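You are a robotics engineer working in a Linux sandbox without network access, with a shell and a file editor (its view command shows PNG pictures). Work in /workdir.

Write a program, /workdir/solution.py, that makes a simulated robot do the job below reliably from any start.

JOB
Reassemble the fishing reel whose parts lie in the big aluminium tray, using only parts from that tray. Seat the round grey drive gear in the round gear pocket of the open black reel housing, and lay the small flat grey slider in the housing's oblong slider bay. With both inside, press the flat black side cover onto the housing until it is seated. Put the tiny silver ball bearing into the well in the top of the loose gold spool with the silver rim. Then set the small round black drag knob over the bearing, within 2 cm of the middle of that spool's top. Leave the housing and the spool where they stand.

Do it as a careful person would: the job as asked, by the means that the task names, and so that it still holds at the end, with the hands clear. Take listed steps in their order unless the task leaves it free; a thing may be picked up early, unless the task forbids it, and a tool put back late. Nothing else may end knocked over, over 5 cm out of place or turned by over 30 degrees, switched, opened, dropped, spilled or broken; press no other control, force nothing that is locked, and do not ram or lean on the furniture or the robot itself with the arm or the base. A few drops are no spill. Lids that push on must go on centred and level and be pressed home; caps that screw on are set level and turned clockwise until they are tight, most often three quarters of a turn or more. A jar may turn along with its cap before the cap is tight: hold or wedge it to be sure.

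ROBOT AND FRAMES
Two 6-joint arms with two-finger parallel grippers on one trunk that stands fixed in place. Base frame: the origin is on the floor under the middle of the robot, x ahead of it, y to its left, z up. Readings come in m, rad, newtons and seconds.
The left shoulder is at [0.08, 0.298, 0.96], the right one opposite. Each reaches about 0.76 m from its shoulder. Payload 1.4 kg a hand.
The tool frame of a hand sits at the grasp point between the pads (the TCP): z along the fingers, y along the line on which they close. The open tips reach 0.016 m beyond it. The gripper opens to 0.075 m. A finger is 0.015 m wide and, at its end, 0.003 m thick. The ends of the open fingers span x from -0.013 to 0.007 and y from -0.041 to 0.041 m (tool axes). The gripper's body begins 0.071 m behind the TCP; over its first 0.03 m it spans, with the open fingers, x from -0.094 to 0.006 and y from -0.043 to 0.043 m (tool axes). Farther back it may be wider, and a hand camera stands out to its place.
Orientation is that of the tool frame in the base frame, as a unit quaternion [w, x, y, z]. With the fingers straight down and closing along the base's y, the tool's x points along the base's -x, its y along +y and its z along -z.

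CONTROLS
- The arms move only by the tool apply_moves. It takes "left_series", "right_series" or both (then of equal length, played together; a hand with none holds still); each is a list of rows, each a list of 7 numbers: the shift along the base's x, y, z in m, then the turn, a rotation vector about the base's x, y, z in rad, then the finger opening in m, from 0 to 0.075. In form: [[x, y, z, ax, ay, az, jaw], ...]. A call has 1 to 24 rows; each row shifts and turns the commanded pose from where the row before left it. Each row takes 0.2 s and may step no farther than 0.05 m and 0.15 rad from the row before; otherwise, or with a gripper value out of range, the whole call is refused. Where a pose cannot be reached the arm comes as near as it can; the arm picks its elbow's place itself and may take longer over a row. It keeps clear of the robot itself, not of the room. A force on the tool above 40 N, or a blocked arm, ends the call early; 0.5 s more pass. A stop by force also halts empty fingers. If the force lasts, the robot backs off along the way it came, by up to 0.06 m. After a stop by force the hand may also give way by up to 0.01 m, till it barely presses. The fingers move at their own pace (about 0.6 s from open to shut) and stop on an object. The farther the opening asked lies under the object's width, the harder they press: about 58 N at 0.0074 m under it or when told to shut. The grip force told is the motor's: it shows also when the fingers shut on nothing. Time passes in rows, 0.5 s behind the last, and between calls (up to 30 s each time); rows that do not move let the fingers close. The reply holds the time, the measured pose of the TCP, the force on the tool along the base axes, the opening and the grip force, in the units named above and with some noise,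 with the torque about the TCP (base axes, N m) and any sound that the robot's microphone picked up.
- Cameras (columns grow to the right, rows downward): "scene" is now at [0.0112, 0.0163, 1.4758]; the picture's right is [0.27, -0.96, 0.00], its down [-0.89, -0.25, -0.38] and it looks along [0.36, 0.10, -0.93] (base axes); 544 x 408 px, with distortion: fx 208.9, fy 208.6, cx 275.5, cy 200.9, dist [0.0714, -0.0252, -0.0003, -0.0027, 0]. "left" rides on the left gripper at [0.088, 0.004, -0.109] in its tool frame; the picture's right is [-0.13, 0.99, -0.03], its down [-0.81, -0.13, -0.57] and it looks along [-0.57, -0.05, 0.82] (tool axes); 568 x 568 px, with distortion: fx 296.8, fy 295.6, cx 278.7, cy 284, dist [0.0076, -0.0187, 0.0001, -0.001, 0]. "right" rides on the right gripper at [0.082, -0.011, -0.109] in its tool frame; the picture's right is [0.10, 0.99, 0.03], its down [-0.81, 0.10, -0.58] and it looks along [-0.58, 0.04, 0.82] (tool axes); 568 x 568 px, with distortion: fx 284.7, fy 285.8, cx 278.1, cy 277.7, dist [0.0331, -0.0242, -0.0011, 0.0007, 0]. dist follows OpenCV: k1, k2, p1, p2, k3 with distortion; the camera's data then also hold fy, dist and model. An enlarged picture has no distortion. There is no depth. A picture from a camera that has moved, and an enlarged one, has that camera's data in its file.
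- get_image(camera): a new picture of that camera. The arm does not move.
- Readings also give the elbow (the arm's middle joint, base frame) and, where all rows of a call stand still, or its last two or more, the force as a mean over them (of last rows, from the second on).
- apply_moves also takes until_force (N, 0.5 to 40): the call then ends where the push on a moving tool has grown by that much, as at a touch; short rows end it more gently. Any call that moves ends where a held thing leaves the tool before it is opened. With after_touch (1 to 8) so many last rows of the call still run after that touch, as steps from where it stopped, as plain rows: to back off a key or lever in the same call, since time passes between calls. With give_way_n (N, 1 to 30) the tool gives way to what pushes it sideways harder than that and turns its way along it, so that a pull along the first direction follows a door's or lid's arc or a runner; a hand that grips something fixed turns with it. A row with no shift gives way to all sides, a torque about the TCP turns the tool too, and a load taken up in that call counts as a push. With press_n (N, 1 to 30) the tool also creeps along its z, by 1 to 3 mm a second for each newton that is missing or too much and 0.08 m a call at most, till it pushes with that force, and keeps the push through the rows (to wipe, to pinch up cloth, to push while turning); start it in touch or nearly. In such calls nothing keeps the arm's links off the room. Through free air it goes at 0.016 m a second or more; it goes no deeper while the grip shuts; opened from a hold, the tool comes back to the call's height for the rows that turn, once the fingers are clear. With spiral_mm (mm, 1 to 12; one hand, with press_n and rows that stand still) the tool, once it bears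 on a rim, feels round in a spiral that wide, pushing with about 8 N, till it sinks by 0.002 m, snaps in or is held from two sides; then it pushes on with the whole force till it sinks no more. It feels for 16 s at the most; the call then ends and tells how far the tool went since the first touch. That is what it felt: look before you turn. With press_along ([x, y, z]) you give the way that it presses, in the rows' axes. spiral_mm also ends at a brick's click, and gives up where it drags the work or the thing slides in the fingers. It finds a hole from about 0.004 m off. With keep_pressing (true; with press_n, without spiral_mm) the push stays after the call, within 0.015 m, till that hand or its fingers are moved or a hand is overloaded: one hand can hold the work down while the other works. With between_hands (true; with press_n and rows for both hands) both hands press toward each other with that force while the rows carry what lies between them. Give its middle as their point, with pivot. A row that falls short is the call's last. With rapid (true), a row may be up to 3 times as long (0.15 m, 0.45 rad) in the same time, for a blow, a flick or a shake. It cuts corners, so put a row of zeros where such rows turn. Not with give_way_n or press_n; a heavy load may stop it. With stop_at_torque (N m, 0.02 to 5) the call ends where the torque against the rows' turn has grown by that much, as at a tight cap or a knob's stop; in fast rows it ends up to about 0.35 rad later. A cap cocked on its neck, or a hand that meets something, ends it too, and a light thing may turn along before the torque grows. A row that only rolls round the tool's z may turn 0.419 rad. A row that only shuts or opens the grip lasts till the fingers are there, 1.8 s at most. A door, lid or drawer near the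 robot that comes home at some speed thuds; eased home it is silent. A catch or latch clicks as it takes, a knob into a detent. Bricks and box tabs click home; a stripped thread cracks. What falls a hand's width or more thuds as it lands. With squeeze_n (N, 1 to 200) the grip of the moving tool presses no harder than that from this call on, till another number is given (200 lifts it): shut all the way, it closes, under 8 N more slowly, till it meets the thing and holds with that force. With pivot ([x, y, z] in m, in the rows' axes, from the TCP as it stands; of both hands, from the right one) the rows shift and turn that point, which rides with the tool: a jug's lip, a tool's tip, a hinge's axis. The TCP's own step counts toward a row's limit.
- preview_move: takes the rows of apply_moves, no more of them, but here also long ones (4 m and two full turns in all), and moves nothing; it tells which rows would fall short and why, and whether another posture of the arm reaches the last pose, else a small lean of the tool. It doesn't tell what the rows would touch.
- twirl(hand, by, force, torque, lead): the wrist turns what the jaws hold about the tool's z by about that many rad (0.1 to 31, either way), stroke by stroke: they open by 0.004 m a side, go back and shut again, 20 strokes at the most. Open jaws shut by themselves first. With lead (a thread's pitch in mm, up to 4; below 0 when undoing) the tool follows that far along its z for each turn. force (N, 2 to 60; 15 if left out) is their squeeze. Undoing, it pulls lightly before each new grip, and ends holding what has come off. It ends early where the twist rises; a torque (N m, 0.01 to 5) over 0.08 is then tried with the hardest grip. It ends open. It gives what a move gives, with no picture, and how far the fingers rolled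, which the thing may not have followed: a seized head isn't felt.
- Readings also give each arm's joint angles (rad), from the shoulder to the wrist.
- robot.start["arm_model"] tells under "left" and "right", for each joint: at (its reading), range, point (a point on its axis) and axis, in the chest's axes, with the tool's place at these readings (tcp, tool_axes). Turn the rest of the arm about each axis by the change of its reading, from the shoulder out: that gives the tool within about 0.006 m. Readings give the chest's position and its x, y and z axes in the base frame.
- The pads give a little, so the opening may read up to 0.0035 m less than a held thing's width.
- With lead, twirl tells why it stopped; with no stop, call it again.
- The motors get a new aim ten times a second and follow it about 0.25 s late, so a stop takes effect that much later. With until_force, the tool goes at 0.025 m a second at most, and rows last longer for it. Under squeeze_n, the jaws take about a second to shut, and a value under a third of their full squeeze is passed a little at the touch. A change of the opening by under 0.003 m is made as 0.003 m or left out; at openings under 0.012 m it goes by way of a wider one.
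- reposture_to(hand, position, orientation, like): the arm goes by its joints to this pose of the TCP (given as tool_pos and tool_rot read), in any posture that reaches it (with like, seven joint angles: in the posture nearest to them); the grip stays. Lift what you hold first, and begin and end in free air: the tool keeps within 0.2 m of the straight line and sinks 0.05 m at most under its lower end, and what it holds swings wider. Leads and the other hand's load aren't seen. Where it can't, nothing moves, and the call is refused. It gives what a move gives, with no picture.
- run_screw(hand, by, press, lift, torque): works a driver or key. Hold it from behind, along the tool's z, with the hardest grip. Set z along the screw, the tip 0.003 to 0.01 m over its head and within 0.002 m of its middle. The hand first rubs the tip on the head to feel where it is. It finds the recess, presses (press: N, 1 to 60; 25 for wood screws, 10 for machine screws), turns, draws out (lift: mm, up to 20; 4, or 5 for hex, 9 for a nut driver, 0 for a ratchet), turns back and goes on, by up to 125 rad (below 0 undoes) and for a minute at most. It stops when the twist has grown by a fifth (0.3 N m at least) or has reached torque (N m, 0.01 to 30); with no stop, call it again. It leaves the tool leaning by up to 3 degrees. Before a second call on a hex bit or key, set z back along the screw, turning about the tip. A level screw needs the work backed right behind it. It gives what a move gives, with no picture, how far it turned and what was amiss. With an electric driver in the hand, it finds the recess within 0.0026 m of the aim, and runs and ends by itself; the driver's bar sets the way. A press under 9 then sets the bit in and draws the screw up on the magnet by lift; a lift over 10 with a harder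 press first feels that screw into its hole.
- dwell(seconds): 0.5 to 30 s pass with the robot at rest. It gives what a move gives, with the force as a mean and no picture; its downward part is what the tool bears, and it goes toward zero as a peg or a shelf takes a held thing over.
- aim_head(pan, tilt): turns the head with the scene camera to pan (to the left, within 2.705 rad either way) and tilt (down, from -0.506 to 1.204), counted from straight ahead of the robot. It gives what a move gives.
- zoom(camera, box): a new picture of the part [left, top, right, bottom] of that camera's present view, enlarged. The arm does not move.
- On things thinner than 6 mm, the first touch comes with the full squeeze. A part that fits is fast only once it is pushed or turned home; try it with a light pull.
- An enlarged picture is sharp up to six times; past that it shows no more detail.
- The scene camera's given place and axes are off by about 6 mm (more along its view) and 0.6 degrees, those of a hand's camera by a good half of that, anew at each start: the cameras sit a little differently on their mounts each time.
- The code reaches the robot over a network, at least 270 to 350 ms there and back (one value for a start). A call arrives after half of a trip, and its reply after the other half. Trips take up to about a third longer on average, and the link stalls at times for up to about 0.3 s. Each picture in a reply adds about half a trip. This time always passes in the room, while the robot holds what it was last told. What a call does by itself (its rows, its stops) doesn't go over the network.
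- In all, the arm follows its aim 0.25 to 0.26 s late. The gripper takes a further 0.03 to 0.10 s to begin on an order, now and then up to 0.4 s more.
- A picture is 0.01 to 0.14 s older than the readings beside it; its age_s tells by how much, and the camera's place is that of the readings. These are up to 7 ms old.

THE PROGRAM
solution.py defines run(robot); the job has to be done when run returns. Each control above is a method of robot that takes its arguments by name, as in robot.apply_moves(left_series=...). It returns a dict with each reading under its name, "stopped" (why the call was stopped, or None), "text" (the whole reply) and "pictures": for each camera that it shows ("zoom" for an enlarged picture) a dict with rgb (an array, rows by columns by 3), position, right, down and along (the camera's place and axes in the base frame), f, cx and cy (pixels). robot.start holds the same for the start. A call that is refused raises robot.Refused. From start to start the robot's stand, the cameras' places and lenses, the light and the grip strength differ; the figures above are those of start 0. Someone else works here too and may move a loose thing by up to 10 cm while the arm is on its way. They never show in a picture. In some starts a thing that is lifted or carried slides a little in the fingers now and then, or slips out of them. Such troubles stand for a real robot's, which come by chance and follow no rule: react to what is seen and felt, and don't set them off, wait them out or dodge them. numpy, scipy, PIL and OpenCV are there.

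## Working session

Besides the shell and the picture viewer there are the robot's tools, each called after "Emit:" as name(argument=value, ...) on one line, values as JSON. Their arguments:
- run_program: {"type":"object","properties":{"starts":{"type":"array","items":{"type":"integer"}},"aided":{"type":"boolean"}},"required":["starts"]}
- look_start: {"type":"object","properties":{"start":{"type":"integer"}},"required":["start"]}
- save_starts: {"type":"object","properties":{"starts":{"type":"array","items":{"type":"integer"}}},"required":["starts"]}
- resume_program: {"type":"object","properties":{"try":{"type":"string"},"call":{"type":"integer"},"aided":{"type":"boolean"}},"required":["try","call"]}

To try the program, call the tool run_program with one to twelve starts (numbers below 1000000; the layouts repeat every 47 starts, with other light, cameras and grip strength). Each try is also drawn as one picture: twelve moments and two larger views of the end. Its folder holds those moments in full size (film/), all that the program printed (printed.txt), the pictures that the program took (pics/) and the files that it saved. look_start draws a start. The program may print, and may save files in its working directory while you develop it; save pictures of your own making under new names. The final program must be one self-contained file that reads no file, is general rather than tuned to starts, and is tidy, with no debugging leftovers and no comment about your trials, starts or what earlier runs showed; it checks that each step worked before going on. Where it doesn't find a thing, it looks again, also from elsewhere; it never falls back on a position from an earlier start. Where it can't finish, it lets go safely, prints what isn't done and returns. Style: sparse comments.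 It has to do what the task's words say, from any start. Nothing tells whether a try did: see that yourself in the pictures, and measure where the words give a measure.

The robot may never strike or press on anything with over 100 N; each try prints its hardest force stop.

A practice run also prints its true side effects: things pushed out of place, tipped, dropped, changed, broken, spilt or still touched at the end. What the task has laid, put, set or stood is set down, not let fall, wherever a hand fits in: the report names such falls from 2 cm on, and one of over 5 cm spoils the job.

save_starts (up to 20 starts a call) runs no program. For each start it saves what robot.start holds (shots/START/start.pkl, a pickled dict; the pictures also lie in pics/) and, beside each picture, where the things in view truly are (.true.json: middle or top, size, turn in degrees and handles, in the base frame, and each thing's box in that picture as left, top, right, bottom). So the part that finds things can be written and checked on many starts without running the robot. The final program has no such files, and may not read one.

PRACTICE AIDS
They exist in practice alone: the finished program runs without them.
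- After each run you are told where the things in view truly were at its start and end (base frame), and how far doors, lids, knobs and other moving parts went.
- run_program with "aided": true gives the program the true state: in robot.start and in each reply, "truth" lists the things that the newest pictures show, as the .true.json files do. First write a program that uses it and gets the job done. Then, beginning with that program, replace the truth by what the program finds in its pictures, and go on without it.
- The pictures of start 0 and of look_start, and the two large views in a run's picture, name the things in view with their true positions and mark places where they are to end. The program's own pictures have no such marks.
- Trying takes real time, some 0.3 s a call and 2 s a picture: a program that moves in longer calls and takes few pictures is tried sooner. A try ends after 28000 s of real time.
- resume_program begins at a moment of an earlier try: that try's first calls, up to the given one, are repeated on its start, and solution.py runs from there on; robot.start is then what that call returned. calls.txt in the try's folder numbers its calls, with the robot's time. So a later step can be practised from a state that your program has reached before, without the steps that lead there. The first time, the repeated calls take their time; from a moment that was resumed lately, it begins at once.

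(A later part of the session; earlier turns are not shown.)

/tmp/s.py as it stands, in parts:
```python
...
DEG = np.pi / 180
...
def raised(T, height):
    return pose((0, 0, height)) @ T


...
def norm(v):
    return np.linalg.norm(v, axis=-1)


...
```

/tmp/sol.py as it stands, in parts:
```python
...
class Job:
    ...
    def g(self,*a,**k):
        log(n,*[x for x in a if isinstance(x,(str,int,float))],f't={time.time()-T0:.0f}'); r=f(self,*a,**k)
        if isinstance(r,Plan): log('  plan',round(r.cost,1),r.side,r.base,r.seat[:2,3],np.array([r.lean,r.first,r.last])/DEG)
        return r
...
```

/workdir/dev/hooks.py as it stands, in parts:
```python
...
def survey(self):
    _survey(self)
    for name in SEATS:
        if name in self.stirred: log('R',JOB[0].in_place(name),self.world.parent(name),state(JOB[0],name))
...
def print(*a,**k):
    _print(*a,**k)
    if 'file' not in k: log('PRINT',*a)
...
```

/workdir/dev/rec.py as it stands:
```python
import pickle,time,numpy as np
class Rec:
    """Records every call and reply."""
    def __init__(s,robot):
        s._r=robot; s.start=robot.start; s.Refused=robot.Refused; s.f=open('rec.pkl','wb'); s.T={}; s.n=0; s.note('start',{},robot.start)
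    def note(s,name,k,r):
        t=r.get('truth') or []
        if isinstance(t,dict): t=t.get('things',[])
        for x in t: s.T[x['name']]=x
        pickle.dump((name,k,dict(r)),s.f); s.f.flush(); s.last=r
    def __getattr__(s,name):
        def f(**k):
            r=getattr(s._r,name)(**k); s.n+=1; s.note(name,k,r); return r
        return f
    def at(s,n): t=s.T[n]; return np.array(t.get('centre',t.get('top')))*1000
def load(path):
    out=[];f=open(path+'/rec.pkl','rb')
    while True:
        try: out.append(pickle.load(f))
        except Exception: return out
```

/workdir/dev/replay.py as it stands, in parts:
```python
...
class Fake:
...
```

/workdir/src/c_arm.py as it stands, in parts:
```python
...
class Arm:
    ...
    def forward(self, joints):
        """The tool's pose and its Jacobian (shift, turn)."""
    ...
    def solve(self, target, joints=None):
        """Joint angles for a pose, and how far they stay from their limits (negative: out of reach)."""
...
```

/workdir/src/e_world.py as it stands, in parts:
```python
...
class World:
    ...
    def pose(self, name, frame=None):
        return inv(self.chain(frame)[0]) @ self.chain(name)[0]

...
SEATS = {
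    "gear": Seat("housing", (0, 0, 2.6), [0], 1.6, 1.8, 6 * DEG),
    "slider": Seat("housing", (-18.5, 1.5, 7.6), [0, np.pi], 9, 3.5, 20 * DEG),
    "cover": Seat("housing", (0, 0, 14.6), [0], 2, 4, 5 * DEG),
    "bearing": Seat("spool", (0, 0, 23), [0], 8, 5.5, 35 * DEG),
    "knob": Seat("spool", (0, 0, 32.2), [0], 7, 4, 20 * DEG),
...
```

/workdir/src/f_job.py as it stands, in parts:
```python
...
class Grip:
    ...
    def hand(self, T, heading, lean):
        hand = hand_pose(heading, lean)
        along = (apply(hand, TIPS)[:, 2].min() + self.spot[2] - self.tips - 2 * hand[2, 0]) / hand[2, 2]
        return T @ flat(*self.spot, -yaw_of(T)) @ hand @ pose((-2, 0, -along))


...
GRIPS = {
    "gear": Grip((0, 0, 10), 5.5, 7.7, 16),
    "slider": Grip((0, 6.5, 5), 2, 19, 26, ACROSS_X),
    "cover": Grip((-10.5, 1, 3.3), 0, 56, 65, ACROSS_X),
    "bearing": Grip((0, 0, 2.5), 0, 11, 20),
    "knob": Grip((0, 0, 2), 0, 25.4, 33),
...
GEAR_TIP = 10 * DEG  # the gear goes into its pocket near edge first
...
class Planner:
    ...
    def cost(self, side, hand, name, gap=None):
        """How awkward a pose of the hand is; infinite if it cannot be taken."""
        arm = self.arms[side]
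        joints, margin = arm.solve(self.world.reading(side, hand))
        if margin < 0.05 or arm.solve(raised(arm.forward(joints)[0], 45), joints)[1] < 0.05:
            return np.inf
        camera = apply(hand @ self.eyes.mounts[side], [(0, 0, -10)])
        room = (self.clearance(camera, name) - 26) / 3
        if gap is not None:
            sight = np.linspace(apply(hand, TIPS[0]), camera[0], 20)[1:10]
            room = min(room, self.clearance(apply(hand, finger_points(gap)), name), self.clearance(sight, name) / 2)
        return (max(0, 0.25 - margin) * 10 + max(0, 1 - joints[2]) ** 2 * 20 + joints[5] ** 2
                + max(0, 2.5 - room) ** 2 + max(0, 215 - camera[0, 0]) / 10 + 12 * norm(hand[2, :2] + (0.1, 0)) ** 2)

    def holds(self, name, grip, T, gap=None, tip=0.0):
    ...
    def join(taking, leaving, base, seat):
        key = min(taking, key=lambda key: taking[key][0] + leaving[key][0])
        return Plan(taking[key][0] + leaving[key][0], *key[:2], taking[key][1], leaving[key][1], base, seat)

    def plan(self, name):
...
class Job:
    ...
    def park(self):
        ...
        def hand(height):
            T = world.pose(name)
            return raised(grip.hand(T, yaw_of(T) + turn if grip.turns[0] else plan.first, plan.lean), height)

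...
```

```bash
cd /workdir && cat src/c_arm.py; cat dev/core.py; cat dev/replay.py 2>/dev/null || cat replay.py; ls; ls runs 2>/dev/null | tail -30
```

```text
# ---------------------------------------------------------------- arms

class Arm:
    """Moves one arm in the coordinates of its own readings, allowing for joint friction."""

    JOINTS = [0, 1, 3, 4, 5, 6]
    STIFFNESS = np.array([80, 80, 80, 30, 30, 30]) * 1000

    def __init__(self, robot, side):
        self.robot, self.side = robot, side
        model = robot.start["arm_model"][side]
        chest = np.array(robot.start["chest position"])
        self.zero = np.array(model["at"])[self.JOINTS]
        self.limits = np.array(model["range"])[self.JOINTS]
        self.limits[2, 0] = 0.33  # keeps the elbow bent
        self.pivots = (np.array(model["point"])[self.JOINTS] + chest) * 1000
        self.axes = unit(np.array(model["axis"])[self.JOINTS])
        self.tool = pose((model["tcp"] + chest) * 1000, turn_of(np.array(model["tool_axes"]).T))
        self.sag = np.zeros(6)
        self.drag = np.array([3.0, 14, 11, 10, 4, 6]) / 1000
        self.read(robot.start)
        self.aim, self.jaw, self.sounds, self.balked = self.pose, min(self.gap, 75), "", 0

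    def read(self, reply):
        w, x, y, z = reply[self.side + "_tool_rot"]
        told = pose(np.array(reply[self.side + "_tool_pos"]) * 1000, Rotation.from_quat([x, y, z, w]).as_rotvec())
        joints = np.array(reply[self.side + "_joint angles"])[self.JOINTS]
        T, J = self.forward(joints)
        noise = np.diag([150.0 ** 2] * 3 + [4.0] * 3)
        self.joints = joints + J.T @ np.linalg.solve(J @ J.T + noise, difference(told, T))
        self.pose = self.forward(self.joints)[0]
        self.gap = reply[self.side + "_finger_gap"] * 1000
        self.force = np.array(reply[self.side + "_wrist_force"])

    def forward(self, joints):
        """The tool's pose and its Jacobian (shift, turn)."""
        T, axes, pivots = np.eye(4), [], []
        for axis, pivot, angle in zip(self.axes, self.pivots, joints - self.zero):
            axes.append(T[:3, :3] @ axis)
            pivots.append(apply(T, pivot))
            link = pose(turn=axis * angle)
            link[:3, 3] = pivot - link[:3, :3] @ pivot
            T = T @ link
        T = T @ self.tool
        return T, np.c_[np.cross(axes, T[:3, 3] - np.array(pivots)), axes].T

    def bearing(self, place):
        dx, dy = place[:2] - self.pivots[0, :2]
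        return np.arctan2(dy, dx)

    def solve(self, target, joints=None):
        """Joint angles for a pose, and how far they stay from their limits (negative: out of reach)."""
        if joints is None:
            bearing, up = self.bearing(target[:3, 3]), self.axes[0, 2]
            roll = wrap(bearing - np.arctan2(-target[0, 1], target[1, 1]))
            joints = np.array([up * bearing, 0.8, 1.2, 1.1, np.pi / 2, up * roll])
        low, high = self.limits.T
        for _ in range(15):
            T, J = self.forward(joints)
            error = difference(target, T)
            if np.abs(error).max() < 1e-4:
                return joints, min((joints - low).min(), (high - joints).min())
            step = np.linalg.lstsq(J, error, rcond=None)[0]
            joints = np.clip(joints + step * min(1, 0.4 / np.abs(step).max()), low - 0.05, high + 0.05)
        return joints, -1.0

    def reach(self, target, joints=None):
        joints, margin = self.solve(target, joints)
        if margin < -0.02:
            raise Setback(f"a pose is out of the {self.side} arm's reach")
        return joints

    def play(self, poses, **options):
        rows, aims = [], []
        for target in poses:
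            step = difference(target, aims[-1] if aims else self.aim)
            n = int(max(norm(step[:3]) / 45, norm(step[3:]) / 0.14)) + 1
            rows += [np.r_[step[:3] / n / 1000, step[3:] / n, self.jaw / 1000].tolist()] * n
            aims += [stepped(target, -step * i / n) for i in reversed(range(n))]
        for i in range(0, len(rows), 24):
            reply = self.robot.apply_moves(**{self.side + "_series": rows[i:i + 24]}, **options)
            self.read(reply)
            self.aim = aims[i:i + 24][-1]
            self.sounds += "".join(line for line in reply["text"].splitlines() if line.startswith("heard"))
            if reply["stopped"]:
                self.aim = self.pose
                break
        return reply

    def play_joints(self, path, **options):
        return self.play([self.forward(joints)[0] for joints in path], **options)

    def strain(self, newtons):
        """How far the joints' aims must lead for the fingertips to press straight down."""
        T, J = self.forward(self.joints)
        return -newtons * (J[2] + np.cross(J[3:].T, T[:3, :3] @ TIPS[0])[:, 2]) / self.STIFFNESS

    def glide(self, targets, pace=6.0, push=0.0):
        """Go straight from pose to pose, each joint led by the lag that its friction asks for."""
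        path = [self.joints]
        for start, target in zip([self.pose] + targets, targets):
            step = difference(target, start)
            n = int(max(norm(step[:3]), norm(step[3:]) * 250) / pace) + 2
            for share in np.sin(np.linspace(0, np.pi / 2, n + 1)[1:]):
                path.append(self.reach(stepped(start, step * share), path[-1]))
        way, led = np.zeros(6), []
        for before, joints in zip(path, path[1:]):
            way = np.clip(way + (joints - before) / (0.3 * self.drag), -1, 1)
            led.append(joints + self.sag + way * self.drag)
        reply = self.play_joints(led + [led[-1] + self.strain(push * share) for share in (0.5, 1, 1)])
        if reply["stopped"]:
            raise Setback(reply["stopped"])
        self.balked = self.balked + 1 if self.pose[2, 3] > targets[-1][2, 3] + 5 else 0
        if self.balked >= 3:
            raise Setback(f"something is in the {self.side} hand's way")
        miss = np.clip(path[-1] - self.joints, -0.02, 0.02) * (np.abs(self.joints - path[0]) > self.drag)
        return miss * (np.abs(way) == 1), way

    def go(self, target, pace=6.0):
        miss, way = self.glide([target], pace)
        self.sag += 0.35 * miss
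        self.drag = np.clip(self.drag + 0.15 * miss * way, 0.001, 0.04)

    def swing(self, target):
        """Go to a pose by the joints, through free air."""
        end = self.reach(target)
        n = int(np.abs(end - self.joints).max() / 0.08) + 2
        shares = (1 - np.cos(np.linspace(0, np.pi, n + 1)[1:])) / 2
        self.play_joints([self.joints + self.sag + (end - self.joints) * share for share in shares])

    def drawn_in(self, bearing):
        return flat(*self.pivots[0, :2], self.pivots[1, 2] + 50, bearing) @ pose((240, 0, 0)) @ hand_pose(0, 0)

    def press(self, newtons):
        """Press down harder by about this much."""
        joints = self.solve(self.aim, self.joints)[0]
        return self.play_joints([joints + self.strain(newtons * share) for share in (0.25, 0.5, 0.75, 1, 1, 1)])

    def squeeze(self, newtons):
        self.jaw = 0
        self.play([self.aim] * 8, squeeze_n=newtons)

    def open(self, gap):
        self.jaw = min(gap, 75)
        self.play([self.aim] * 4)
import glob,sys
sys.path.insert(0,'/workdir/dev')
for _f in sorted(glob.glob('/workdir/src/*.py')): exec(compile(open(_f).read(),_f,'exec'))
from rec import load
from mont import mont
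from pics import pics
import time,pickle
np.set_printoptions(precision=2,suppress=True,linewidth=200)
def draw(im,pic,T,shape=None,edges=None,up=1,col=(255,0,0)):
    e=edges if edges is not None else shape.edges(apply(inv(T),pic.pose[:3,3]))
    for u,o in zip((pic.pixels(apply(T,e[0]))+.5)*up-.5,e[3]):
        if abs(u).max()<1e4: cv2.circle(im,(int(u[0]*16),int(u[1]*16)),10,col if o else (0,255,0),-1,cv2.LINE_AA,4)
def canvas(pic,up=1,gamma=0.8): return cv2.resize((255*(pic.rgb/255.)**gamma).astype(np.uint8),None,fx=up,fy=up,interpolation=cv2.INTER_CUBIC)
NAMES={'main drive gear':'gear','gear pocket':'housing','oscillation slider':'slider','reel side cover':'cover','large ball bearing':'bearing','gold spool':'spool','loose drag knob':'knob','aluminium work tray':'tray'}
"""python3 dev/replay.py RUN : replays recorded replies through the present solution.py"""
import sys,glob,os,runpy; sys.path.insert(0,'/workdir/dev')
from rec import load
class End(BaseException): pass
class Fake:
    class Refused(Exception): pass
    def __init__(s,run,upto=10**9):
        s.R=load(sorted(glob.glob('/workdir/runs/'+run+'*'))[0]); s.start=s.R[0][2]; s.i=0; s.upto=upto
    def __getattr__(s,name):
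        def f(**k):
            pic=name in('zoom','get_image')
            if s.i+1>=min(len(s.R),s.upto): raise End
            if pic:
                s.i+=1
                while s.R[s.i][0] not in('zoom','get_image'): s.i+=1
                r=s.R[s.i][2]; p=list(r['pictures'].values())[0]; return {**r,'pictures':{'zoom':p,k['camera']:p}}
            if s.R[s.i+1][0] not in('zoom','get_image'): s.i+=1; s.move=s.R[s.i][2]
            return s.move
        return f
if __name__=='__main__':
    f=Fake(sys.argv[1],int(sys.argv[2]) if len(sys.argv)>2 else 10**9); os.makedirs('/workdir/runs/replay',exist_ok=True); os.chdir('/workdir/runs/replay')
    try: runpy.run_path('/workdir/solution.py')['run'](f)
    except End: pass
ba.pkl
dev
e0.pkl
e1.pkl
e2.pkl
lg.sh
m.png
m1.png
m_left.png
m_scene.png
m_tray.png
mk.sh
pics
runs
shots
sm.sh
solution.py
src
start0
t1.py
t2.py
t3.py
t4.py
tools_truth.py
032_start17
032_start18
032_start19
032_start20
032_start22
032_start23
032_start24
032_start25
032_start27
033_start28
033_start29
033_start30
033_start31
033_start32
033_start33
034_start34
034_start35
034_start36
034_start38
034_start39
034_start40
034_start41
034_start42
034_start43
034_start75
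034_start76
034_start77
035_start38
035_start85
replay
```

```bash
cd /workdir && cat src/a_head.py src/e_world.py
```

```text
"""Reassemble the fishing reel in the aluminium tray.

Lengths are millimetres and poses are 4 x 4 matrices. Edge models of the parts are fitted to the
pictures, and one Kalman filter tracks the parts together with the errors of arms and cameras.
"""
import itertools
from collections import namedtuple
from contextlib import suppress

import cv2
import numpy as np
from scipy.linalg import block_diag
from scipy.spatial import ConvexHull
from scipy.spatial.transform import Rotation

DEG = np.pi / 180
SIDES = ("left", "right")


class Setback(Exception):
    """A step did not work and may be tried again."""


# ---------------------------------------------------------------- poses

def pose(place=(0, 0, 0), turn=(0, 0, 0)):
    T = np.eye(4)
    T[:3, :3] = cv2.Rodrigues(np.array(turn, float))[0]
    T[:3, 3] = place
    return T


def flat(x, y, z=0.0, yaw=0.0):
    return pose((x, y, z), (0, 0, yaw))


def raised(T, height):
    return pose((0, 0, height)) @ T


def inv(T):
    return np.linalg.inv(T)


def apply(T, points):
    return np.asarray(points) @ T[:3, :3].T + T[:3, 3]


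def turn_of(T):
    return Rotation.from_matrix(T[:3, :3]).as_rotvec()


def yaw_of(T):
    return np.arctan2(T[1, 0], T[0, 0])


def heading_of(hand):
    return np.arctan2(-hand[0, 1], hand[1, 1])


def tilt_of(T):
    return np.arccos(np.clip(T[2, 2], -1, 1))


def difference(A, B):
    """Shift and rotation vector that take B to A."""
    return np.r_[A[:3, 3] - B[:3, 3], turn_of(A @ inv(B))]


def stepped(T, step):
    moved = pose(turn=step[3:]) @ T
    moved[:3, 3] = T[:3, 3] + step[:3]
    return moved


def wrap(angle):
    return (angle + np.pi) % (2 * np.pi) - np.pi


def norm(v):
    return np.linalg.norm(v, axis=-1)


def unit(v):
    return v / np.maximum(norm(v), 1e-9)[..., None]


def hand_pose(heading, lean):
    """Fingers down, closing level across the heading, tips leaning out along it."""
    return flat(0, 0, 0, heading) @ pose(turn=(0, np.pi - lean, 0))


# ---------------------------------------------------------------- estimation

class World:
    """A tree of frames whose errors make up the state of a Kalman filter."""

    OFFSETS = [0.03, 0.04, 0.04, 0.05, 0.05, 0.05]
    WANDER = np.array([2.5, 3, 4, 5, 4, 4]) / 1000
    JITTER = np.array([1.5, 0.5, 0.5, 1.5, 2, 2]) / 1000
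    BENDING = [0.015] * 3
    BACKLASH = np.array([2.5, 0, 0, 0, 1.5, 2]) / 1000

    def __init__(self, arms):
        self.arms, self.links, self.slots = arms, {}, {}
        self.state, self.cov = np.zeros(0), np.zeros((0, 0))
        self.last = {side: arm.joints for side, arm in arms.items()}
        self.slack = {side: np.zeros(6) for side in arms}

    def put_arm(self, side, mount):
        self.put(side, None, None, np.r_[self.OFFSETS, self.WANDER, self.BENDING])
        self.put(side + " camera", side, mount, [4, 4, 4, 0.005, 0.005, 0.005])

    def put(self, name, parent, T, sigma):
        if name not in self.slots:
            self.slots[name] = len(self.state) + np.arange(len(sigma))
            self.state, self.cov = np.pad(self.state, (0, len(sigma))), np.pad(self.cov, (0, len(sigma)))
        slot = self.slots[name]
        self.links[name] = parent, T
        self.state[slot] = self.cov[slot] = self.cov[:, slot] = 0
        self.loosen(name, sigma)

    def loosen(self, name, sigma):
        slot = self.slots[name]
        self.cov[slot, slot] += np.square(sigma)

    def attach(self, name, parent):
        """Hang a frame from another parent, keeping what is known of it."""
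        T, J = self.view(name, parent)
        slot, change = self.slots[name], np.eye(len(self.state))
        change[slot] = J
        self.links[name], self.state[slot], self.cov = (parent, T), 0, change @ self.cov @ change.T

    def parent(self, name):
        return self.links.get(name, [None])[0]

    def knows(self, name):
        return name is None or name in self.links and self.knows(self.parent(name))

    def forget(self, name):
        self.links.pop(name, None)

    def drift(self, side):
        """Forget what was learnt about the joints' local errors as far as the arm has moved."""
        joints, slot = self.arms[side].joints, self.slots[side][6:12]
        self.slack[side] = self.slack_at(side, joints)
        way, self.last[side] = np.abs(joints - self.last[side]), joints
        kept = np.exp(-way.sum() / 1.5)
        self.state[slot] *= kept
        self.cov[slot] *= kept
        self.cov[:, slot] *= kept
        self.cov[slot, slot] += self.WANDER ** 2 * (1 - kept ** 2) + self.JITTER ** 2 * np.minimum(way / 0.005, 1)

    def slack_at(self, side, joints):
        return np.clip(self.slack[side] - (joints - self.last[side]), -self.BACKLASH, self.BACKLASH)

    def joint_errors(self, side, joints):
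        """The matrix that turns an arm's part of the state into errors of its joint angles."""
        T, J = self.arms[side].forward(joints)
        lever = J[2] + np.cross(J[3:].T, T[:3, :3] @ (-40, 0, -130))[:, 2]
        return np.c_[np.eye(6), np.eye(6), np.diag(lever / (1, 300, 300, 100, 1, 1))[:, 1:4]]

    def reading(self, side, T):
        """What an arm has to read for its tool to be truly at T."""
        arm = self.arms[side]
        joints = arm.solve(T)[0]
        links = joints - self.joint_errors(side, joints) @ self.state[self.slots[side]]
        ahead = np.clip((links - self.last[side] - self.slack[side]) / 0.0005, -1, 1)
        motors = links + ahead * self.BACKLASH - (1 - np.abs(ahead)) * self.slack[side]
        return arm.forward(motors)[0] @ inv(arm.forward(joints)[0]) @ T

    def chain(self, name):
        """A frame's pose, and how the state moves it."""
        J = np.zeros((6, len(self.state)))
        if name is None:
            return np.eye(4), J
        slot = self.slots[name]
        if name in self.arms:
            arm = self.arms[name]
            if arm.joints is not self.last[name]:
                self.drift(name)
            errors = self.joint_errors(name, arm.joints)
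            T, by_joints = arm.forward(arm.joints + self.slack[name] + errors @ self.state[slot])
            J[:, slot] = adjoint(pose(T[:3, 3])) @ by_joints @ errors
            return T, J
        parent, link = self.links[name]
        T, J = self.chain(parent)
        T = T @ link @ pose(self.state[slot[:3]])
        J[:, slot] = adjoint(T)
        return T @ pose(turn=self.state[slot[3:]]), J

    def pose(self, name, frame=None):
        return inv(self.chain(frame)[0]) @ self.chain(name)[0]

    def view(self, name, camera):
        (T, J), (C, K) = self.chain(name), self.chain(camera)
        return inv(C) @ T, adjoint(inv(T)) @ (J - K)

    def spread(self, name, camera):
        J = self.view(name, camera)[1]
        return J @ self.cov @ J.T + MODEL_ERROR

    def observe(self, name, camera, seen, info, noise):
        """Take in a pose seen from a camera, unless it is far too unlikely."""
        prior = self.state.copy()
        for _ in range(4):
            T, J = self.view(name, camera)
            weight = np.linalg.solve(np.eye(6) + info @ (J @ self.cov @ J.T + noise), info)
            news = twist(inv(T) @ seen) + J @ (self.state - prior)
            gain = self.cov @ J.T @ weight
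            self.state = prior + gain @ news
        if news @ weight @ news > 50:
            self.state = prior
            return False
        self.cov -= gain @ J @ self.cov
        self.cov = (self.cov + self.cov.T) / 2
        return True


MODEL_ERROR = np.diag([0.15, 0.15, 0.15, 0.008, 0.008, 0.004]) ** 2
LYING = np.array([10, 10, 0.2, 0.01, 0.01, 0.25])
PERCHED = np.array([10, 10, 2, 0.1, 0.1, 0.25])
ASKEW = np.array([10, 10, 4, 0.25, 0.25, 0.25])
NUDGED = np.array([1, 1, 0.05, 0.003, 0.003, 0.03])
SHAKEN = np.array([1, 1, 1, 0.04, 0.04, 0.04])
SETTLED = np.array([2, 2, 2, 0.15, 0.15, 0.15])
PARTS = ["housing", "cover", "spool", "knob", "gear", "slider", "bearing"]
LEAST_SCORE = {"tray": 0.3, "housing": 0.5, "cover": 0.5, "spool": 0.55, "knob": 0.5, "gear": 0.4, "slider": 0.4,
               "bearing": 0.4, "left": 0.55, "right": 0.55}

Area = namedtuple("Area", "parent pose radius sigma handicap")
Seat = namedtuple("Seat", "base place yaws sideways upward tilt")
SEATS = {
    "gear": Seat("housing", (0, 0, 2.6), [0], 1.6, 1.8, 6 * DEG),
    "slider": Seat("housing", (-18.5, 1.5, 7.6), [0, np.pi], 9, 3.5, 20 * DEG),
    "cover": Seat("housing", (0, 0, 14.6), [0], 2, 4, 5 * DEG),
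    "bearing": Seat("spool", (0, 0, 23), [0], 8, 5.5, 35 * DEG),
    "knob": Seat("spool", (0, 0, 32.2), [0], 7, 4, 20 * DEG),
}


class Eyes:
    """Takes pictures and keeps the world up to date from them."""

    def __init__(self, robot, arms, world):
        self.robot, self.arms, self.world = robot, arms, world
        self.shapes = make_shapes()
        self.whole = {name: Picture(robot.start["pictures"][name]) for name in ("scene", *SIDES)}
        self.mounts = {side: inv(arms[side].tool) @ self.whole[side].told for side in SIDES}
        self.stirred, self.sunk = set(), set()
        self.start_afresh()

    def start_afresh(self):
        """Forget everything but how the assembled parts sit."""
        for name in ["tray"] + PARTS:
            if self.world.parent(name) == "floor":
                self.world.forget(name)
        for side in SIDES:
            self.world.put_arm(side, self.mounts[side])
        self.calibrated = set()

    def snap(self, camera, points=None):
        """A picture, enlarged to take in the given points."""
        frame = camera + " camera"
        if points is None:
            picture = Picture(self.robot.get_image(camera=camera)["pictures"][camera])
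        else:
            whole = self.whole[camera]
            whole.pose = self.world.pose(frame)
            spots = whole.pixels(points)
            half = np.clip((np.ptp(spots, axis=0) / whole.size).max(), 0.17, 0.99) * whole.size / 2
            middle = np.clip((spots.min(0) + spots.max(0)) / 2, half, whole.size - half)
            area = [int(v) for v in np.r_[middle - half, middle + half]]
            picture = Picture(self.robot.zoom(camera=camera, box=area)["pictures"]["zoom"])
        if camera in self.arms:
            arm = self.arms[camera]
            arm.pose = picture.told @ inv(self.mounts[camera])
            arm.joints = arm.solve(arm.pose, arm.joints)[0]
            self.shapes[camera] = fingers_shape(arm.gap)
        picture.camera, picture.frame, picture.pose = camera, frame, self.world.pose(frame)
        return picture

    def screen(self, name, picture):
        others = {other: (self.shapes[other], inv(self.world.pose(other)))
                  for other in PARTS + [picture.camera] if other != name and self.world.knows(other)}
        hand = self.world.pose(picture.camera) if picture.camera in SIDES else None
        return Screen(picture.pose[:3, 3], others, hand)

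    def find(self, name, picture, T, radius, turn, spread):
        """Matches for a thing near T, the best first."""
        shape, depth = self.shapes[name], np.sqrt(spread[2, 2])
        levels = (-depth, 0, depth) if depth > 6 else (0,)
        cell = np.clip(shape.radius / 60, 0.8, 2.5)
        step = 3 * cell / shape.radius
        n = int(min(turn, shape.period / 2) / step + 0.5)
        yaws, screen = np.arange(-n, n + 1) * step, self.screen(name, picture)
        matches = []
        for look in filter(None, (shape, self.shapes.get("glaring " + name))):
            if all(match.score < LEAST_SCORE[name] for match in matches):
                fits = [Match(picture, look, guess, guess, spread, screen, 2.5 * cell) for level in levels
                        for guess in picture.search(look, T @ pose((0, 0, level)), radius, yaws, screen, cell)]
                matches += [match for match in fits if match.share > 0.25]
        return sorted(matches, key=lambda match: -match.score)

    def accept(self, name, picture, match, lenient=False):
        seen, shape = inv(picture.pose) @ match.pose, self.shapes[name]
        depth = np.r_[inv(seen)[:3, 3] * shape.error / shape.radius, 0, 0, 0]
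        return (match.score > LEAST_SCORE[name] * (0.5 if lenient else 1)
                and self.world.observe(name, picture.frame, seen, match.info, MODEL_ERROR + np.outer(depth, depth)))

    def match(self, name, picture, doubt=np.zeros(6)):
        """Fit a thing where it is expected, searching as widely as it is uncertain."""
        picture.pose, T = self.world.pose(picture.frame), self.world.pose(name)
        shape, spread = self.shapes[name], self.world.spread(name, picture.frame) + np.diag(doubt ** 2)
        sigma, screen = np.sqrt(np.diag(spread)), self.screen(name, picture)
        guesses = [(shape, T)]
        if norm(sigma[:3]) > 2 and picture.shows(apply(T, shape.corners)).mean() > 0.3:
            near = self.find(name, picture, T, min(3 * norm(sigma[:3]), 150), 2.5 * sigma[5], spread)
            guesses += [(match.shape, match.pose) for match in near[:1]]
        return max((Match(picture, *guess, T, spread, screen) for guess in guesses), key=lambda match: match.score)

    def track(self, name, picture):
        match = self.match(name, picture)
        return match.share > 0.25 and self.accept(name, picture, match)

    def confirm(self, name, picture):
        """Track a part that may have been moved since it was last seen."""
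        lying = self.world.parent(name) == "floor"
        doubt = 4 * NUDGED if lying else 3 * SHAKEN
        self.world.loosen(name, doubt / 25)
        stayed, moved = self.match(name, picture), self.match(name, picture, doubt)
        sure = np.linalg.eigvalsh(self.world.spread(name, picture.frame)[:3, :3])[1] < 2 ** 2
        margin = 0.12 if lying or picture.camera in SIDES else 0.25
        if moved.score < max(stayed.score + margin, LEAST_SCORE[name]) and self.accept(name, picture, stayed, sure):
            return True
        self.world.loosen(name, doubt)
        return self.accept(name, picture, moved)

    def calibrate(self, side, landmarks):
        fingers = apply(self.world.pose(side), box((6,), (-55, 55), (-35, 25)))
        if not self.track(side, self.snap(side, fingers)):
            raise Setback(f"the {side} camera does not see its fingers")
        self.world.loosen(side + " camera", [0.5, 0.5, 0.5, 0, 0, 0])
        picture = self.snap(side)
        if sum(self.track(name, picture) for name in landmarks) < min(2, len(landmarks)):
            raise Setback(f"the {side} camera does not see the parts")
        self.calibrated.add(side)

    def look(self, side, *wanted):
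        world = self.world
        points = [apply(world.pose(side), box((6,), (-45, 45), (-20, 25)))]
        for name in wanted:
            margin = min(6 + 2 * np.sqrt(np.trace(world.spread(name, side + " camera")[:3, :3])), 40)
            points += [apply(world.pose(name), self.shapes[name].corners) + shift for shift in ring(margin, 0, n=6)]
        picture = self.snap(side, np.vstack(points))
        self.track(side, picture)
        return self.follow(picture, wanted)

    def follow(self, picture, wanted):
        """Track the parts in a picture; returns the wanted ones that were not found."""
        world = self.world
        for name in PARTS:
            if world.parent(name) == "floor":
                world.loosen(name, 0.2 * NUDGED)
                if name not in wanted:
                    self.track(name, picture)
        return [name for name in wanted if not (world.knows(name) and self.confirm(name, picture))]

    def find_tray(self):
        world = self.world
        for pan in (0.0, 0.4, -0.4):
            self.robot.aim_head(pan=pan, tilt=1.05)
            told = Picture(self.robot.get_image(camera="scene")["pictures"]["scene"]).told
            world.put("scene camera", None, told, [6, 6, 9, 0.01, 0.01, 0.01])
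            world.put("floor", None, flat(0, 0, self.arms["left"].pivots[1, 2] - 200), [0, 0, 20, 0, 0, 0])
            ahead = world.pose("floor") @ flat(0, 0, 0, pan) @ pose((420, 0, 0))
            picture = self.snap("scene", apply(ahead, box((-260, 300), (-420, 420), (0,))))
            found = self.find("tray", picture, ahead, 260, np.pi, np.diag([20, 20, 16, 0.01, 0.01, 0.1]) ** 2)
            if found:
                T = flat(*found[0].pose[:2, 3], 0, wrap(2 * yaw_of(found[0].pose)) / 2)
                world.put("tray", "floor", T, [30, 30, 0.3, 0.005, 0.005, 0.1])
                if self.accept("tray", picture, found[0]):
                    return
                world.forget("tray")
        raise Setback("the tray was not found")

    def inside_tray(self, points):
        """How far points lie inside the edge of the tray's floor."""
        beyond = np.abs(apply(inv(self.world.pose("tray")), points)[..., :2]) - (TRAY_FLOOR - 18)
        return 18 - norm(np.maximum(beyond, 0)) - np.minimum(beyond.max(-1), 0)

    def colourless(self, name, picture, T):
        inner = apply(T, self.shapes[name].corners * (0.6, 0.6, 1))
        tint = (picture.sample(picture.rgb, inner, 0.5) + 20.0) / (np.median(picture.rgb, (0, 1)) + 20)
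        return np.ptp(np.median(np.log(tint), 0)) < 0.3

    def askew(self, name, picture, T):
        """Matches near T for a part that has come to rest with one side up."""
        corners, matches = self.shapes[name].corners, []
        for turn in ring(0.3, 0, n=6):
            guess = T @ pose(turn=turn)
            guess = raised(guess, apply(T, corners)[:, 2].min() - apply(guess, corners)[:, 2].min())
            matches += self.find(name, picture, guess, 10, 0.15, np.diag(ASKEW ** 2))[:1]
        return matches

    def plausible(self, name, picture, match, area):
        """Whether a match is in the tray, has the right colour, and is neither another part nor inside one."""
        world, middle = self.world, match.pose[:3, 3]
        others = {other: (self.shapes[other], inv(world.pose(other)))
                  for other in PARTS if world.parent(other) == "floor"}
        lying = area.parent == "floor"
        body = apply(raised(match.pose, area.sigma[2]), match.shape.points * (1, 1, not lying))
        buried = Screen(middle + (0, 0, 500), others, None).hides(body)
        ray = unit(middle - picture.pose[:3, 3])
        mistaken = any(norm(np.cross(ray, world.pose(other)[:3, 3] - middle)) < 7
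                       for other in others if {name, other} <= set(PARTS[3:]))
        return (match.share > 0.5 and self.inside_tray(middle) > 0 and buried.mean() < 0.1 and not mistaken
                and (name == "spool" or self.colourless(name, picture, match.pose))
                and not self.shows_through("slider", picture, match))

    def shows_through(self, name, picture, match):
        """Whether a part that the match would hide is in plain sight: the open housing has the cover's outline."""
        if not self.world.knows(name):
            return False
        back = inv(match.pose)
        points = apply(back @ self.world.pose(name), self.shapes[name].corners)
        hidden = match.shape.hides(apply(back, picture.pose[:3, 3]), points)
        return hidden.mean() > 0.8 and self.match(name, picture).score > 0.25

    def seek(self, name, picture):
        """Search the whole tray for a part; once it has been moved it may lie on anything."""
        world = self.world
        world.forget(name)
        picture.pose = world.pose(picture.frame)
        areas = [Area("floor", flat(*world.pose("tray")[:2, 3]), 175, LYING, 0)]
        if name in self.stirred:
            home = SEATS[name]
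            areas.append(Area("tray", flat(0, 0, 10), 175, PERCHED, 0.1))
            areas += [Area(home.base, raised(pose(home.place), up), 25, PERCHED, 0.05 + up / 400)
                      for up in (0, 5, 10) if world.knows(home.base)]
        doubt = np.diag(world.spread("tray", picture.frame))
        found = [(match, area) for area in areas for match in self.find(
            name, picture, world.pose(area.parent) @ area.pose, area.radius, np.pi, np.diag(area.sigma ** 2 + doubt))]

        def ranked():
            return sorted(found, key=lambda item: item[1].handicap - item[0].score)

        if name in self.stirred:
            found += [(match, Area("tray", None, None, ASKEW, 0.16))
                      for rough, _ in ranked()[:4] for match in self.askew(name, picture, rough.pose)]
        for match, area in ranked():
            if match.score - area.handicap > 0.45 and self.plausible(name, picture, match, area):
                T = inv(world.pose(area.parent)) @ match.pose
                T = flat(*T[:2, 3], 0, yaw_of(T)) if area.parent == "floor" else T
                world.put(name, area.parent, T, area.sigma * (5, 5, 1, 1, 1, 1))
                if self.accept(name, picture, match):
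                    return True
                world.forget(name)
        return False

    def survey(self):
        world = self.world
        if not world.knows("tray"):
            self.find_tray()
        corners = box(*np.outer(TRAY_FLOOR + 6, (-1, 1)), (0, 25))
        picture = self.overview = self.snap("scene", apply(world.pose("tray"), corners))
        lost = [name for name in self.stirred if world.knows(SEATS[name].base) and not world.knows(name)]
        for name in sorted(PARTS, key=lambda name: name not in lost):
            if name in self.sunk:
                continue
            if world.knows(name) and (self.match(name, picture).share < 0.4 or self.confirm(name, picture)):
                continue
            if world.knows(world.parent(name)):
                self.seek(name, picture)

    def scan(self, side, name):
        """Search the tray for a part with a hand's camera, a quarter at a time."""
        for x, y in itertools.product((1, -1), repeat=2):
            quarter = box((-20 * x, TRAY_FLOOR[0] * x), (-20 * y, TRAY_FLOOR[1] * y), (0, 20))
            picture = self.snap(side, apply(self.world.pose("tray"), quarter))
            self.follow(picture, ())
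            if self.seek(name, picture):
                return

    def bare_floor(self, name):
        """Spots all over the tray, and the room round each once the named part is lifted."""
        world, picture = self.world, self.overview
        picture.pose = world.pose(picture.frame)
        x, y = np.meshgrid(*[np.arange(-half, half) for half in TRAY_FLOOR + 2])
        tray = world.pose("tray")
        spots = apply(world.pose("floor") @ flat(*tray[:2, 3], 0, yaw_of(tray)), np.stack([x, y, 0 * x], -1))
        colour = picture.sample(picture.rgb, spots, 0.5)
        change = np.log((colour + 10.0) / (cv2.medianBlur(colour, 15) + 10.0))
        tint = np.log((colour + 10.0) / (np.median(colour, (0, 1)) + 10))
        bare = (np.abs(change).max(2) < 0.1) & (tint.mean(2) > -0.3) & (np.ptp(tint, axis=2) < 0.06)
        back = inv(world.pose(name))
        own = self.shapes[name].hit(apply(back, picture.pose[:3, 3]), apply(back, spots.reshape(-1, 3)), 3)
        taken = self.screen(name, picture).hides(spots.reshape(-1, 3))
        bare = (bare | np.isfinite(own).reshape(x.shape)) & ~taken.reshape(x.shape) & (self.inside_tray(spots) > 0)
        return spots.reshape(-1, 3), cv2.distanceTransform(bare.astype(np.uint8), cv2.DIST_L2, 5).ravel()
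```

```bash
cd /workdir && ls runs | tr '\n' ' '; nproc; cat > dev/plans.py <<'E'
import sys; sys.path.insert(0,'/workdir')
from dev.core import *
from replay import Fake, End
from multiprocessing import Pool
cv2.setNumThreads(1)
def one(run):
    out=[]
    try:
        f=Fake(run); j=Job(f); j.park(); j.eyes.survey()
    except BaseException as e:
        return run+' replay failed '+repr(e)
    for name in SEATS:
        try:
            p=j.planner.plan(name); g=GRIPS[name]; w=j.world; a=j.arms[p.side]
            h0=g.hand(w.pose(name),p.first,p.lean); h1=g.hand(w.pose(p.base)@p.seat,p.last,p.lean+GEAR_TIP*(name=='gear' and p.base!='tray'))
            e0=a.solve(raised(h0,55))[0][2]; e1=a.solve(raised(h1,45))[0][2]
            out.append(f"{name[:4]} {p.side[0]} {p.cost:4.1f} l{p.lean/DEG:2.0f} {'T' if p.base=='tray' else ' '} e{e0:.2f}/{e1:.2f}")
        except Exception as e: out.append(f"{name[:4]} {repr(e)[:25]}")
    return run+' '+' | '.join(out)
if __name__=='__main__':
    with Pool(4) as P:
        for r in P.imap(one,sys.argv[1:]): print(r,flush=True)
E
export OMP_NUM_THREADS=1 OPENBLAS_NUM_THREADS=1; time python3 dev/plans.py $(ls runs | grep -E '^03[3-5]_')
```

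```text
004_start5 005_start5 006_start37 007_start37 008_start1 009_start1 010_start6 011_start1 011_start6 012_start6 013_start1 013_start6 015_start1 015_start3 016_start0 017_start2 018_start0 019_start0 020_start4 021_start4 022_start4 023_start4 024_start4 025_start5 026_start1 026_start5 027_start11 027_start12 027_start16 027_start21 027_start26 027_start3 027_start7 027_start9 028_start11 028_start12 028_start16 028_start21 028_start26 028_start9 029_start0 029_start1 029_start2 029_start26 029_start3 029_start4 030_start0 030_start1 030_start2 030_start5 030_start6 030_start7 031_start101 031_start102 032_start13 032_start14 032_start15 032_start17 032_start18 032_start19 032_start20 032_start22 032_start23 032_start24 032_start25 032_start27 033_start28 033_start29 033_start30 033_start31 033_start32 033_start33 034_start34 034_start35 034_start36 034_start38 034_start39 034_start40 034_start41 034_start42 034_start43 034_start75 034_start76 034_start77 035_start38 035_start85 replay 2
033_start28 gear r  3.7 l24   e1.28/1.26 | slid l  5.5 l32   e0.62/1.12 | cove l  3.1 l24   e1.60/0.77 | bear l  0.0 l 8   e0.99/1.53 | knob l  0.1 l 8   e0.79/1.51
033_start29 gear r  3.7 l24   e1.20/1.13 | slid r  7.6 l24 T e0.89/1.44 | cove l  2.3 l20   e1.64/0.73 | bear l  0.0 l 4   e1.07/1.54 | knob l  0.0 l 8   e1.02/1.62
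033_start30 gear r  5.9 l28   e0.88/0.68 | slid l  4.5 l28   e0.61/1.04 | cove l  2.7 l24   e1.77/0.91 | bear l  0.0 l 4   e1.11/1.53 | knob l  0.0 l 8   e1.03/1.62
033_start31 gear r  3.7 l24   e1.29/1.18 | slid l  2.6 l24   e1.42/1.69 | cove l  0.9 l 0   e1.79/0.94 | bear l  0.0 l 4   e1.63/2.05 | knob l  0.1 l 4   e1.60/2.03
033_start32 gear r  3.7 l24   e1.44/1.36 | slid l  3.1 l24   e0.71/1.21 | cove l  1.4 l16   e1.71/0.91 | bear l  0.0 l 4   e1.22/1.71 | knob l  0.0 l 8   e1.25/1.79
033_start33 gear r  3.9 l24   e1.16/1.00 | slid l  3.6 l28   e0.76/1.12 | cove l  2.0 l20   e1.73/0.79 | bear l  0.0 l 4   e1.19/1.58 | knob l  0.0 l 4   e0.93/1.56
034_start34 replay failed FileNotFoundError(2, 'No such file or directory')
034_start35 replay failed FileNotFoundError(2, 'No such file or directory')
034_start36 replay failed FileNotFoundError(2, 'No such file or directory')
034_start38 replay failed FileNotFoundError(2, 'No such file or directory')
034_start39 replay failed FileNotFoundError(2, 'No such file or directory')
034_start40 replay failed FileNotFoundError(2, 'No such file or directory')
034_start41 replay failed FileNotFoundError(2, 'No such file or directory')
034_start42 replay failed FileNotFoundError(2, 'No such file or directory')
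034_start43 replay failed FileNotFoundError(2, 'No such file or directory')
034_start75 replay failed FileNotFoundError(2, 'No such file or directory')
034_start76 replay failed FileNotFoundError(2, 'No such file or directory')
034_start77 replay failed FileNotFoundError(2, 'No such file or directory')
035_start38 gear r  3.7 l24   e1.44/1.42 | slid l  7.1 l32   e0.47/1.07 | cove l  3.6 l24   e1.58/0.70 | bear r  0.0 l 8   e1.77/1.06 | knob l  0.3 l12   e0.97/1.60
035_start85 gear r  3.7 l24   e1.41/1.39 | slid l  7.1 l32   e0.37/1.05 | cove l  3.6 l24   e1.55/0.65 | bear r  0.0 l 4   e1.65/0.90 | knob l  0.3 l12   e0.93/1.61
real	1m36.196s
user	3m8.029s
sys	0m2.092s
```

```bash
cd /workdir && cp -r src /tmp/src_034 && python3 - <<'E'
from dev.ed import *
sub('f','''        if margin < 0.05 or arm.solve(raised(arm.forward(joints)[0], 45), joints)[1] < 0.05:
            return np.inf
''','''        above, margin_above = arm.solve(raised(arm.forward(joints)[0], 45), joints)
        if min(margin, margin_above) < 0.05:
            return np.inf
        stretch = max(0, 1 - joints[2]) ** 2 * 20 + max(0, 0.7 - above[2]) * 30
''')
sub('f','''        return (max(0, 0.25 - margin) * 10 + max(0, 1 - joints[2]) ** 2 * 20 + joints[5] ** 2
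                + max(0, 2.5 - room) ** 2 + max(0, 215 - camera[0, 0]) / 10 + 12 * norm(hand[2, :2] + (0.1, 0)) ** 2)
''','''        return (max(0, 0.25 - margin) * 10 + stretch + joints[5] ** 2 + max(0, 2.5 - room) ** 2
                + max(0, 215 - camera[0, 0]) / 10 + 12 * norm(hand[2, :2] + (0.1, 0)) ** 2)
''')
E
export OMP_NUM_THREADS=1 OPENBLAS_NUM_THREADS=1; time python3 dev/plans.py $(ls runs | grep -E '^03[235]_')
```

```text
032_start13 gear r  3.7 l24   e1.45/1.38 | slid l  4.6 l32   e0.86/1.24 | cove l  2.5 l20   e1.63/0.71 | bear l  0.0 l 4   e1.04/1.53 | knob l  0.0 l 8   e1.00/1.62
032_start14 gear r  3.9 l24   e1.27/1.17 | slid l  2.4 l24   e1.21/1.48 | cove l  0.6 l 8   e1.80/0.93 | bear l  0.0 l 4   e1.51/1.92 | knob l  0.0 l 4   e1.43/1.91
032_start15 gear r  2.9 l20   e1.30/1.06 | slid l  2.3 l20   e0.98/1.46 | cove l  0.4 l 8   e1.86/0.97 | bear l  0.0 l 4   e1.64/1.96 | knob l  0.0 l 4   e1.49/1.94
032_start17 gear r  3.9 l24   e1.60/1.51 | slid l  2.4 l24   e0.88/1.24 | cove l  1.3 l16   e1.77/0.95 | bear l  0.0 l 4   e1.34/1.75 | knob l  0.0 l 4   e1.18/1.73
032_start18 gear r  3.7 l24   e1.14/1.05 | slid l  4.6 l24   e0.71/1.54 | cove l  0.7 l 8   e1.74/0.89 | bear l  0.0 l 4   e1.43/1.89 | knob l  0.0 l 8   e1.49/1.95
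032_start19 gear r  3.9 l24   e1.32/1.18 | slid l  3.0 l24   e0.76/1.11 | cove l  1.4 l16   e1.74/0.77 | bear l  0.0 l 4   e1.28/1.67 | knob l  0.0 l 4   e1.10/1.65
032_start20 gear r  3.9 l24   e1.38/1.17 | slid l  5.0 l32   e1.46/1.86 | cove l  0.6 l 4   e1.91/1.05 | bear l  0.0 l 4   e1.74/2.06 | knob l  0.0 l 4   e1.64/2.04
032_start22 gear r  3.7 l24   e1.61/1.52 | slid r  6.4 l32   e1.62/0.73 | cove l  1.5 l12   e1.71/0.88 | bear l  0.0 l 4   e1.34/1.79 | knob l  0.0 l 8   e1.36/1.86
032_start23 gear r  3.7 l24   e1.45/1.34 | slid l  5.9 l32   e0.75/1.53 | cove l  1.3 l16   e1.71/0.86 | bear l  0.0 l 4   e1.22/1.70 | knob l  0.0 l 4   e1.10/1.68
032_start24 gear r  4.8 l28   e1.06/0.93 | slid l  3.6 l24   e0.77/1.40 | cove l  0.8 l12   e1.74/0.85 | bear l  0.0 l 4   e1.40/1.80 | knob l  0.0 l 4   e1.28/1.78
032_start25 gear r  3.9 l24   e1.47/1.26 | slid l  3.0 l24   e1.14/1.59 | cove l  0.4 l 8   e1.87/0.98 | bear l  0.0 l 4   e1.63/1.96 | knob l  0.0 l 4   e1.52/1.94
032_start27 gear r  3.8 l24   e1.65/1.54 | slid l  4.2 l28   e0.84/1.35 | cove l  2.3 l16   e1.72/0.91 | bear l  0.0 l 4   e1.24/1.71 | knob l  0.0 l 4   e1.13/1.69
033_start28 gear r  3.7 l24   e1.28/1.26 | slid l  6.7 l32   e0.62/1.12 | cove l  3.1 l24   e1.60/0.77 | bear l  0.0 l 8   e0.99/1.53 | knob l  0.1 l 8   e0.79/1.51
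033_start29 gear r  3.7 l24   e1.20/1.13 | slid r  7.6 l24 T e0.89/1.44 | cove l  2.3 l20   e1.64/0.73 | bear l  0.0 l 4   e1.07/1.54 | knob l  0.0 l 8   e1.02/1.62
033_start30 gear r  6.1 l32   e1.07/0.92 | slid l  4.6 l32   e0.88/1.20 | cove l  2.7 l24   e1.77/0.91 | bear l  0.0 l 4   e1.11/1.53 | knob l  0.0 l 8   e1.03/1.62
033_start31 gear r  3.7 l24   e1.29/1.18 | slid l  2.6 l24   e1.42/1.69 | cove l  0.9 l 0   e1.79/0.94 | bear l  0.0 l 4   e1.63/2.05 | knob l  0.1 l 4   e1.60/2.03
033_start32 gear r  3.7 l24   e1.44/1.36 | slid l  3.1 l24   e0.71/1.21 | cove l  1.4 l16   e1.71/0.91 | bear l  0.0 l 4   e1.22/1.71 | knob l  0.0 l 8   e1.25/1.79
033_start33 gear r  3.9 l24   e1.16/1.00 | slid l  3.6 l28   e0.76/1.12 | cove l  2.0 l20   e1.73/0.79 | bear l  0.0 l 4   e1.19/1.58 | knob l  0.0 l 4   e0.93/1.56
035_start38 gear r  3.7 l24   e1.44/1.42 | slid l 12.4 l32   e0.47/1.07 | cove l  3.7 l24   e1.58/0.70 | bear r  0.0 l 8   e1.77/1.06 | knob l  0.3 l12   e0.97/1.60
035_start85 gear r  3.7 l24   e1.41/1.39 | slid r  9.6 l24 T e0.95/0.88 | cove l  3.9 l28   e1.63/0.91 | bear r  0.0 l 4   e1.65/0.90 | knob l  0.3 l12   e0.93/1.61
real	4m3.951s
user	7m58.629s
sys	0m3.874s
```

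```bash
cd /workdir && cat src/*.py > solution.py && python3 -m py_compile solution.py && cp solution.py /tmp/solution_036.py && diff /tmp/solution_034.py solution.py
```

```text
1062c1062,1063
<         if margin < 0.05 or arm.solve(raised(arm.forward(joints)[0], 45), joints)[1] < 0.05:
---
>         above, margin_above = arm.solve(raised(arm.forward(joints)[0], 45), joints)
>         if min(margin, margin_above) < 0.05:
1063a1065
>         stretch = max(0, 1 - joints[2]) ** 2 * 20 + max(0, 0.7 - above[2]) * 30
1069,1070c1071,1072
<         return (max(0, 0.25 - margin) * 10 + max(0, 1 - joints[2]) ** 2 * 20 + joints[5] ** 2
<                 + max(0, 2.5 - room) ** 2 + max(0, 215 - camera[0, 0]) / 10 + 12 * norm(hand[2, :2] + (0.1, 0)) ** 2)
---
>         return (max(0, 0.25 - margin) * 10 + stretch + joints[5] ** 2 + max(0, 2.5 - room) ** 2
>                 + max(0, 215 - camera[0, 0]) / 10 + 12 * norm(hand[2, :2] + (0.1, 0)) ** 2)
```

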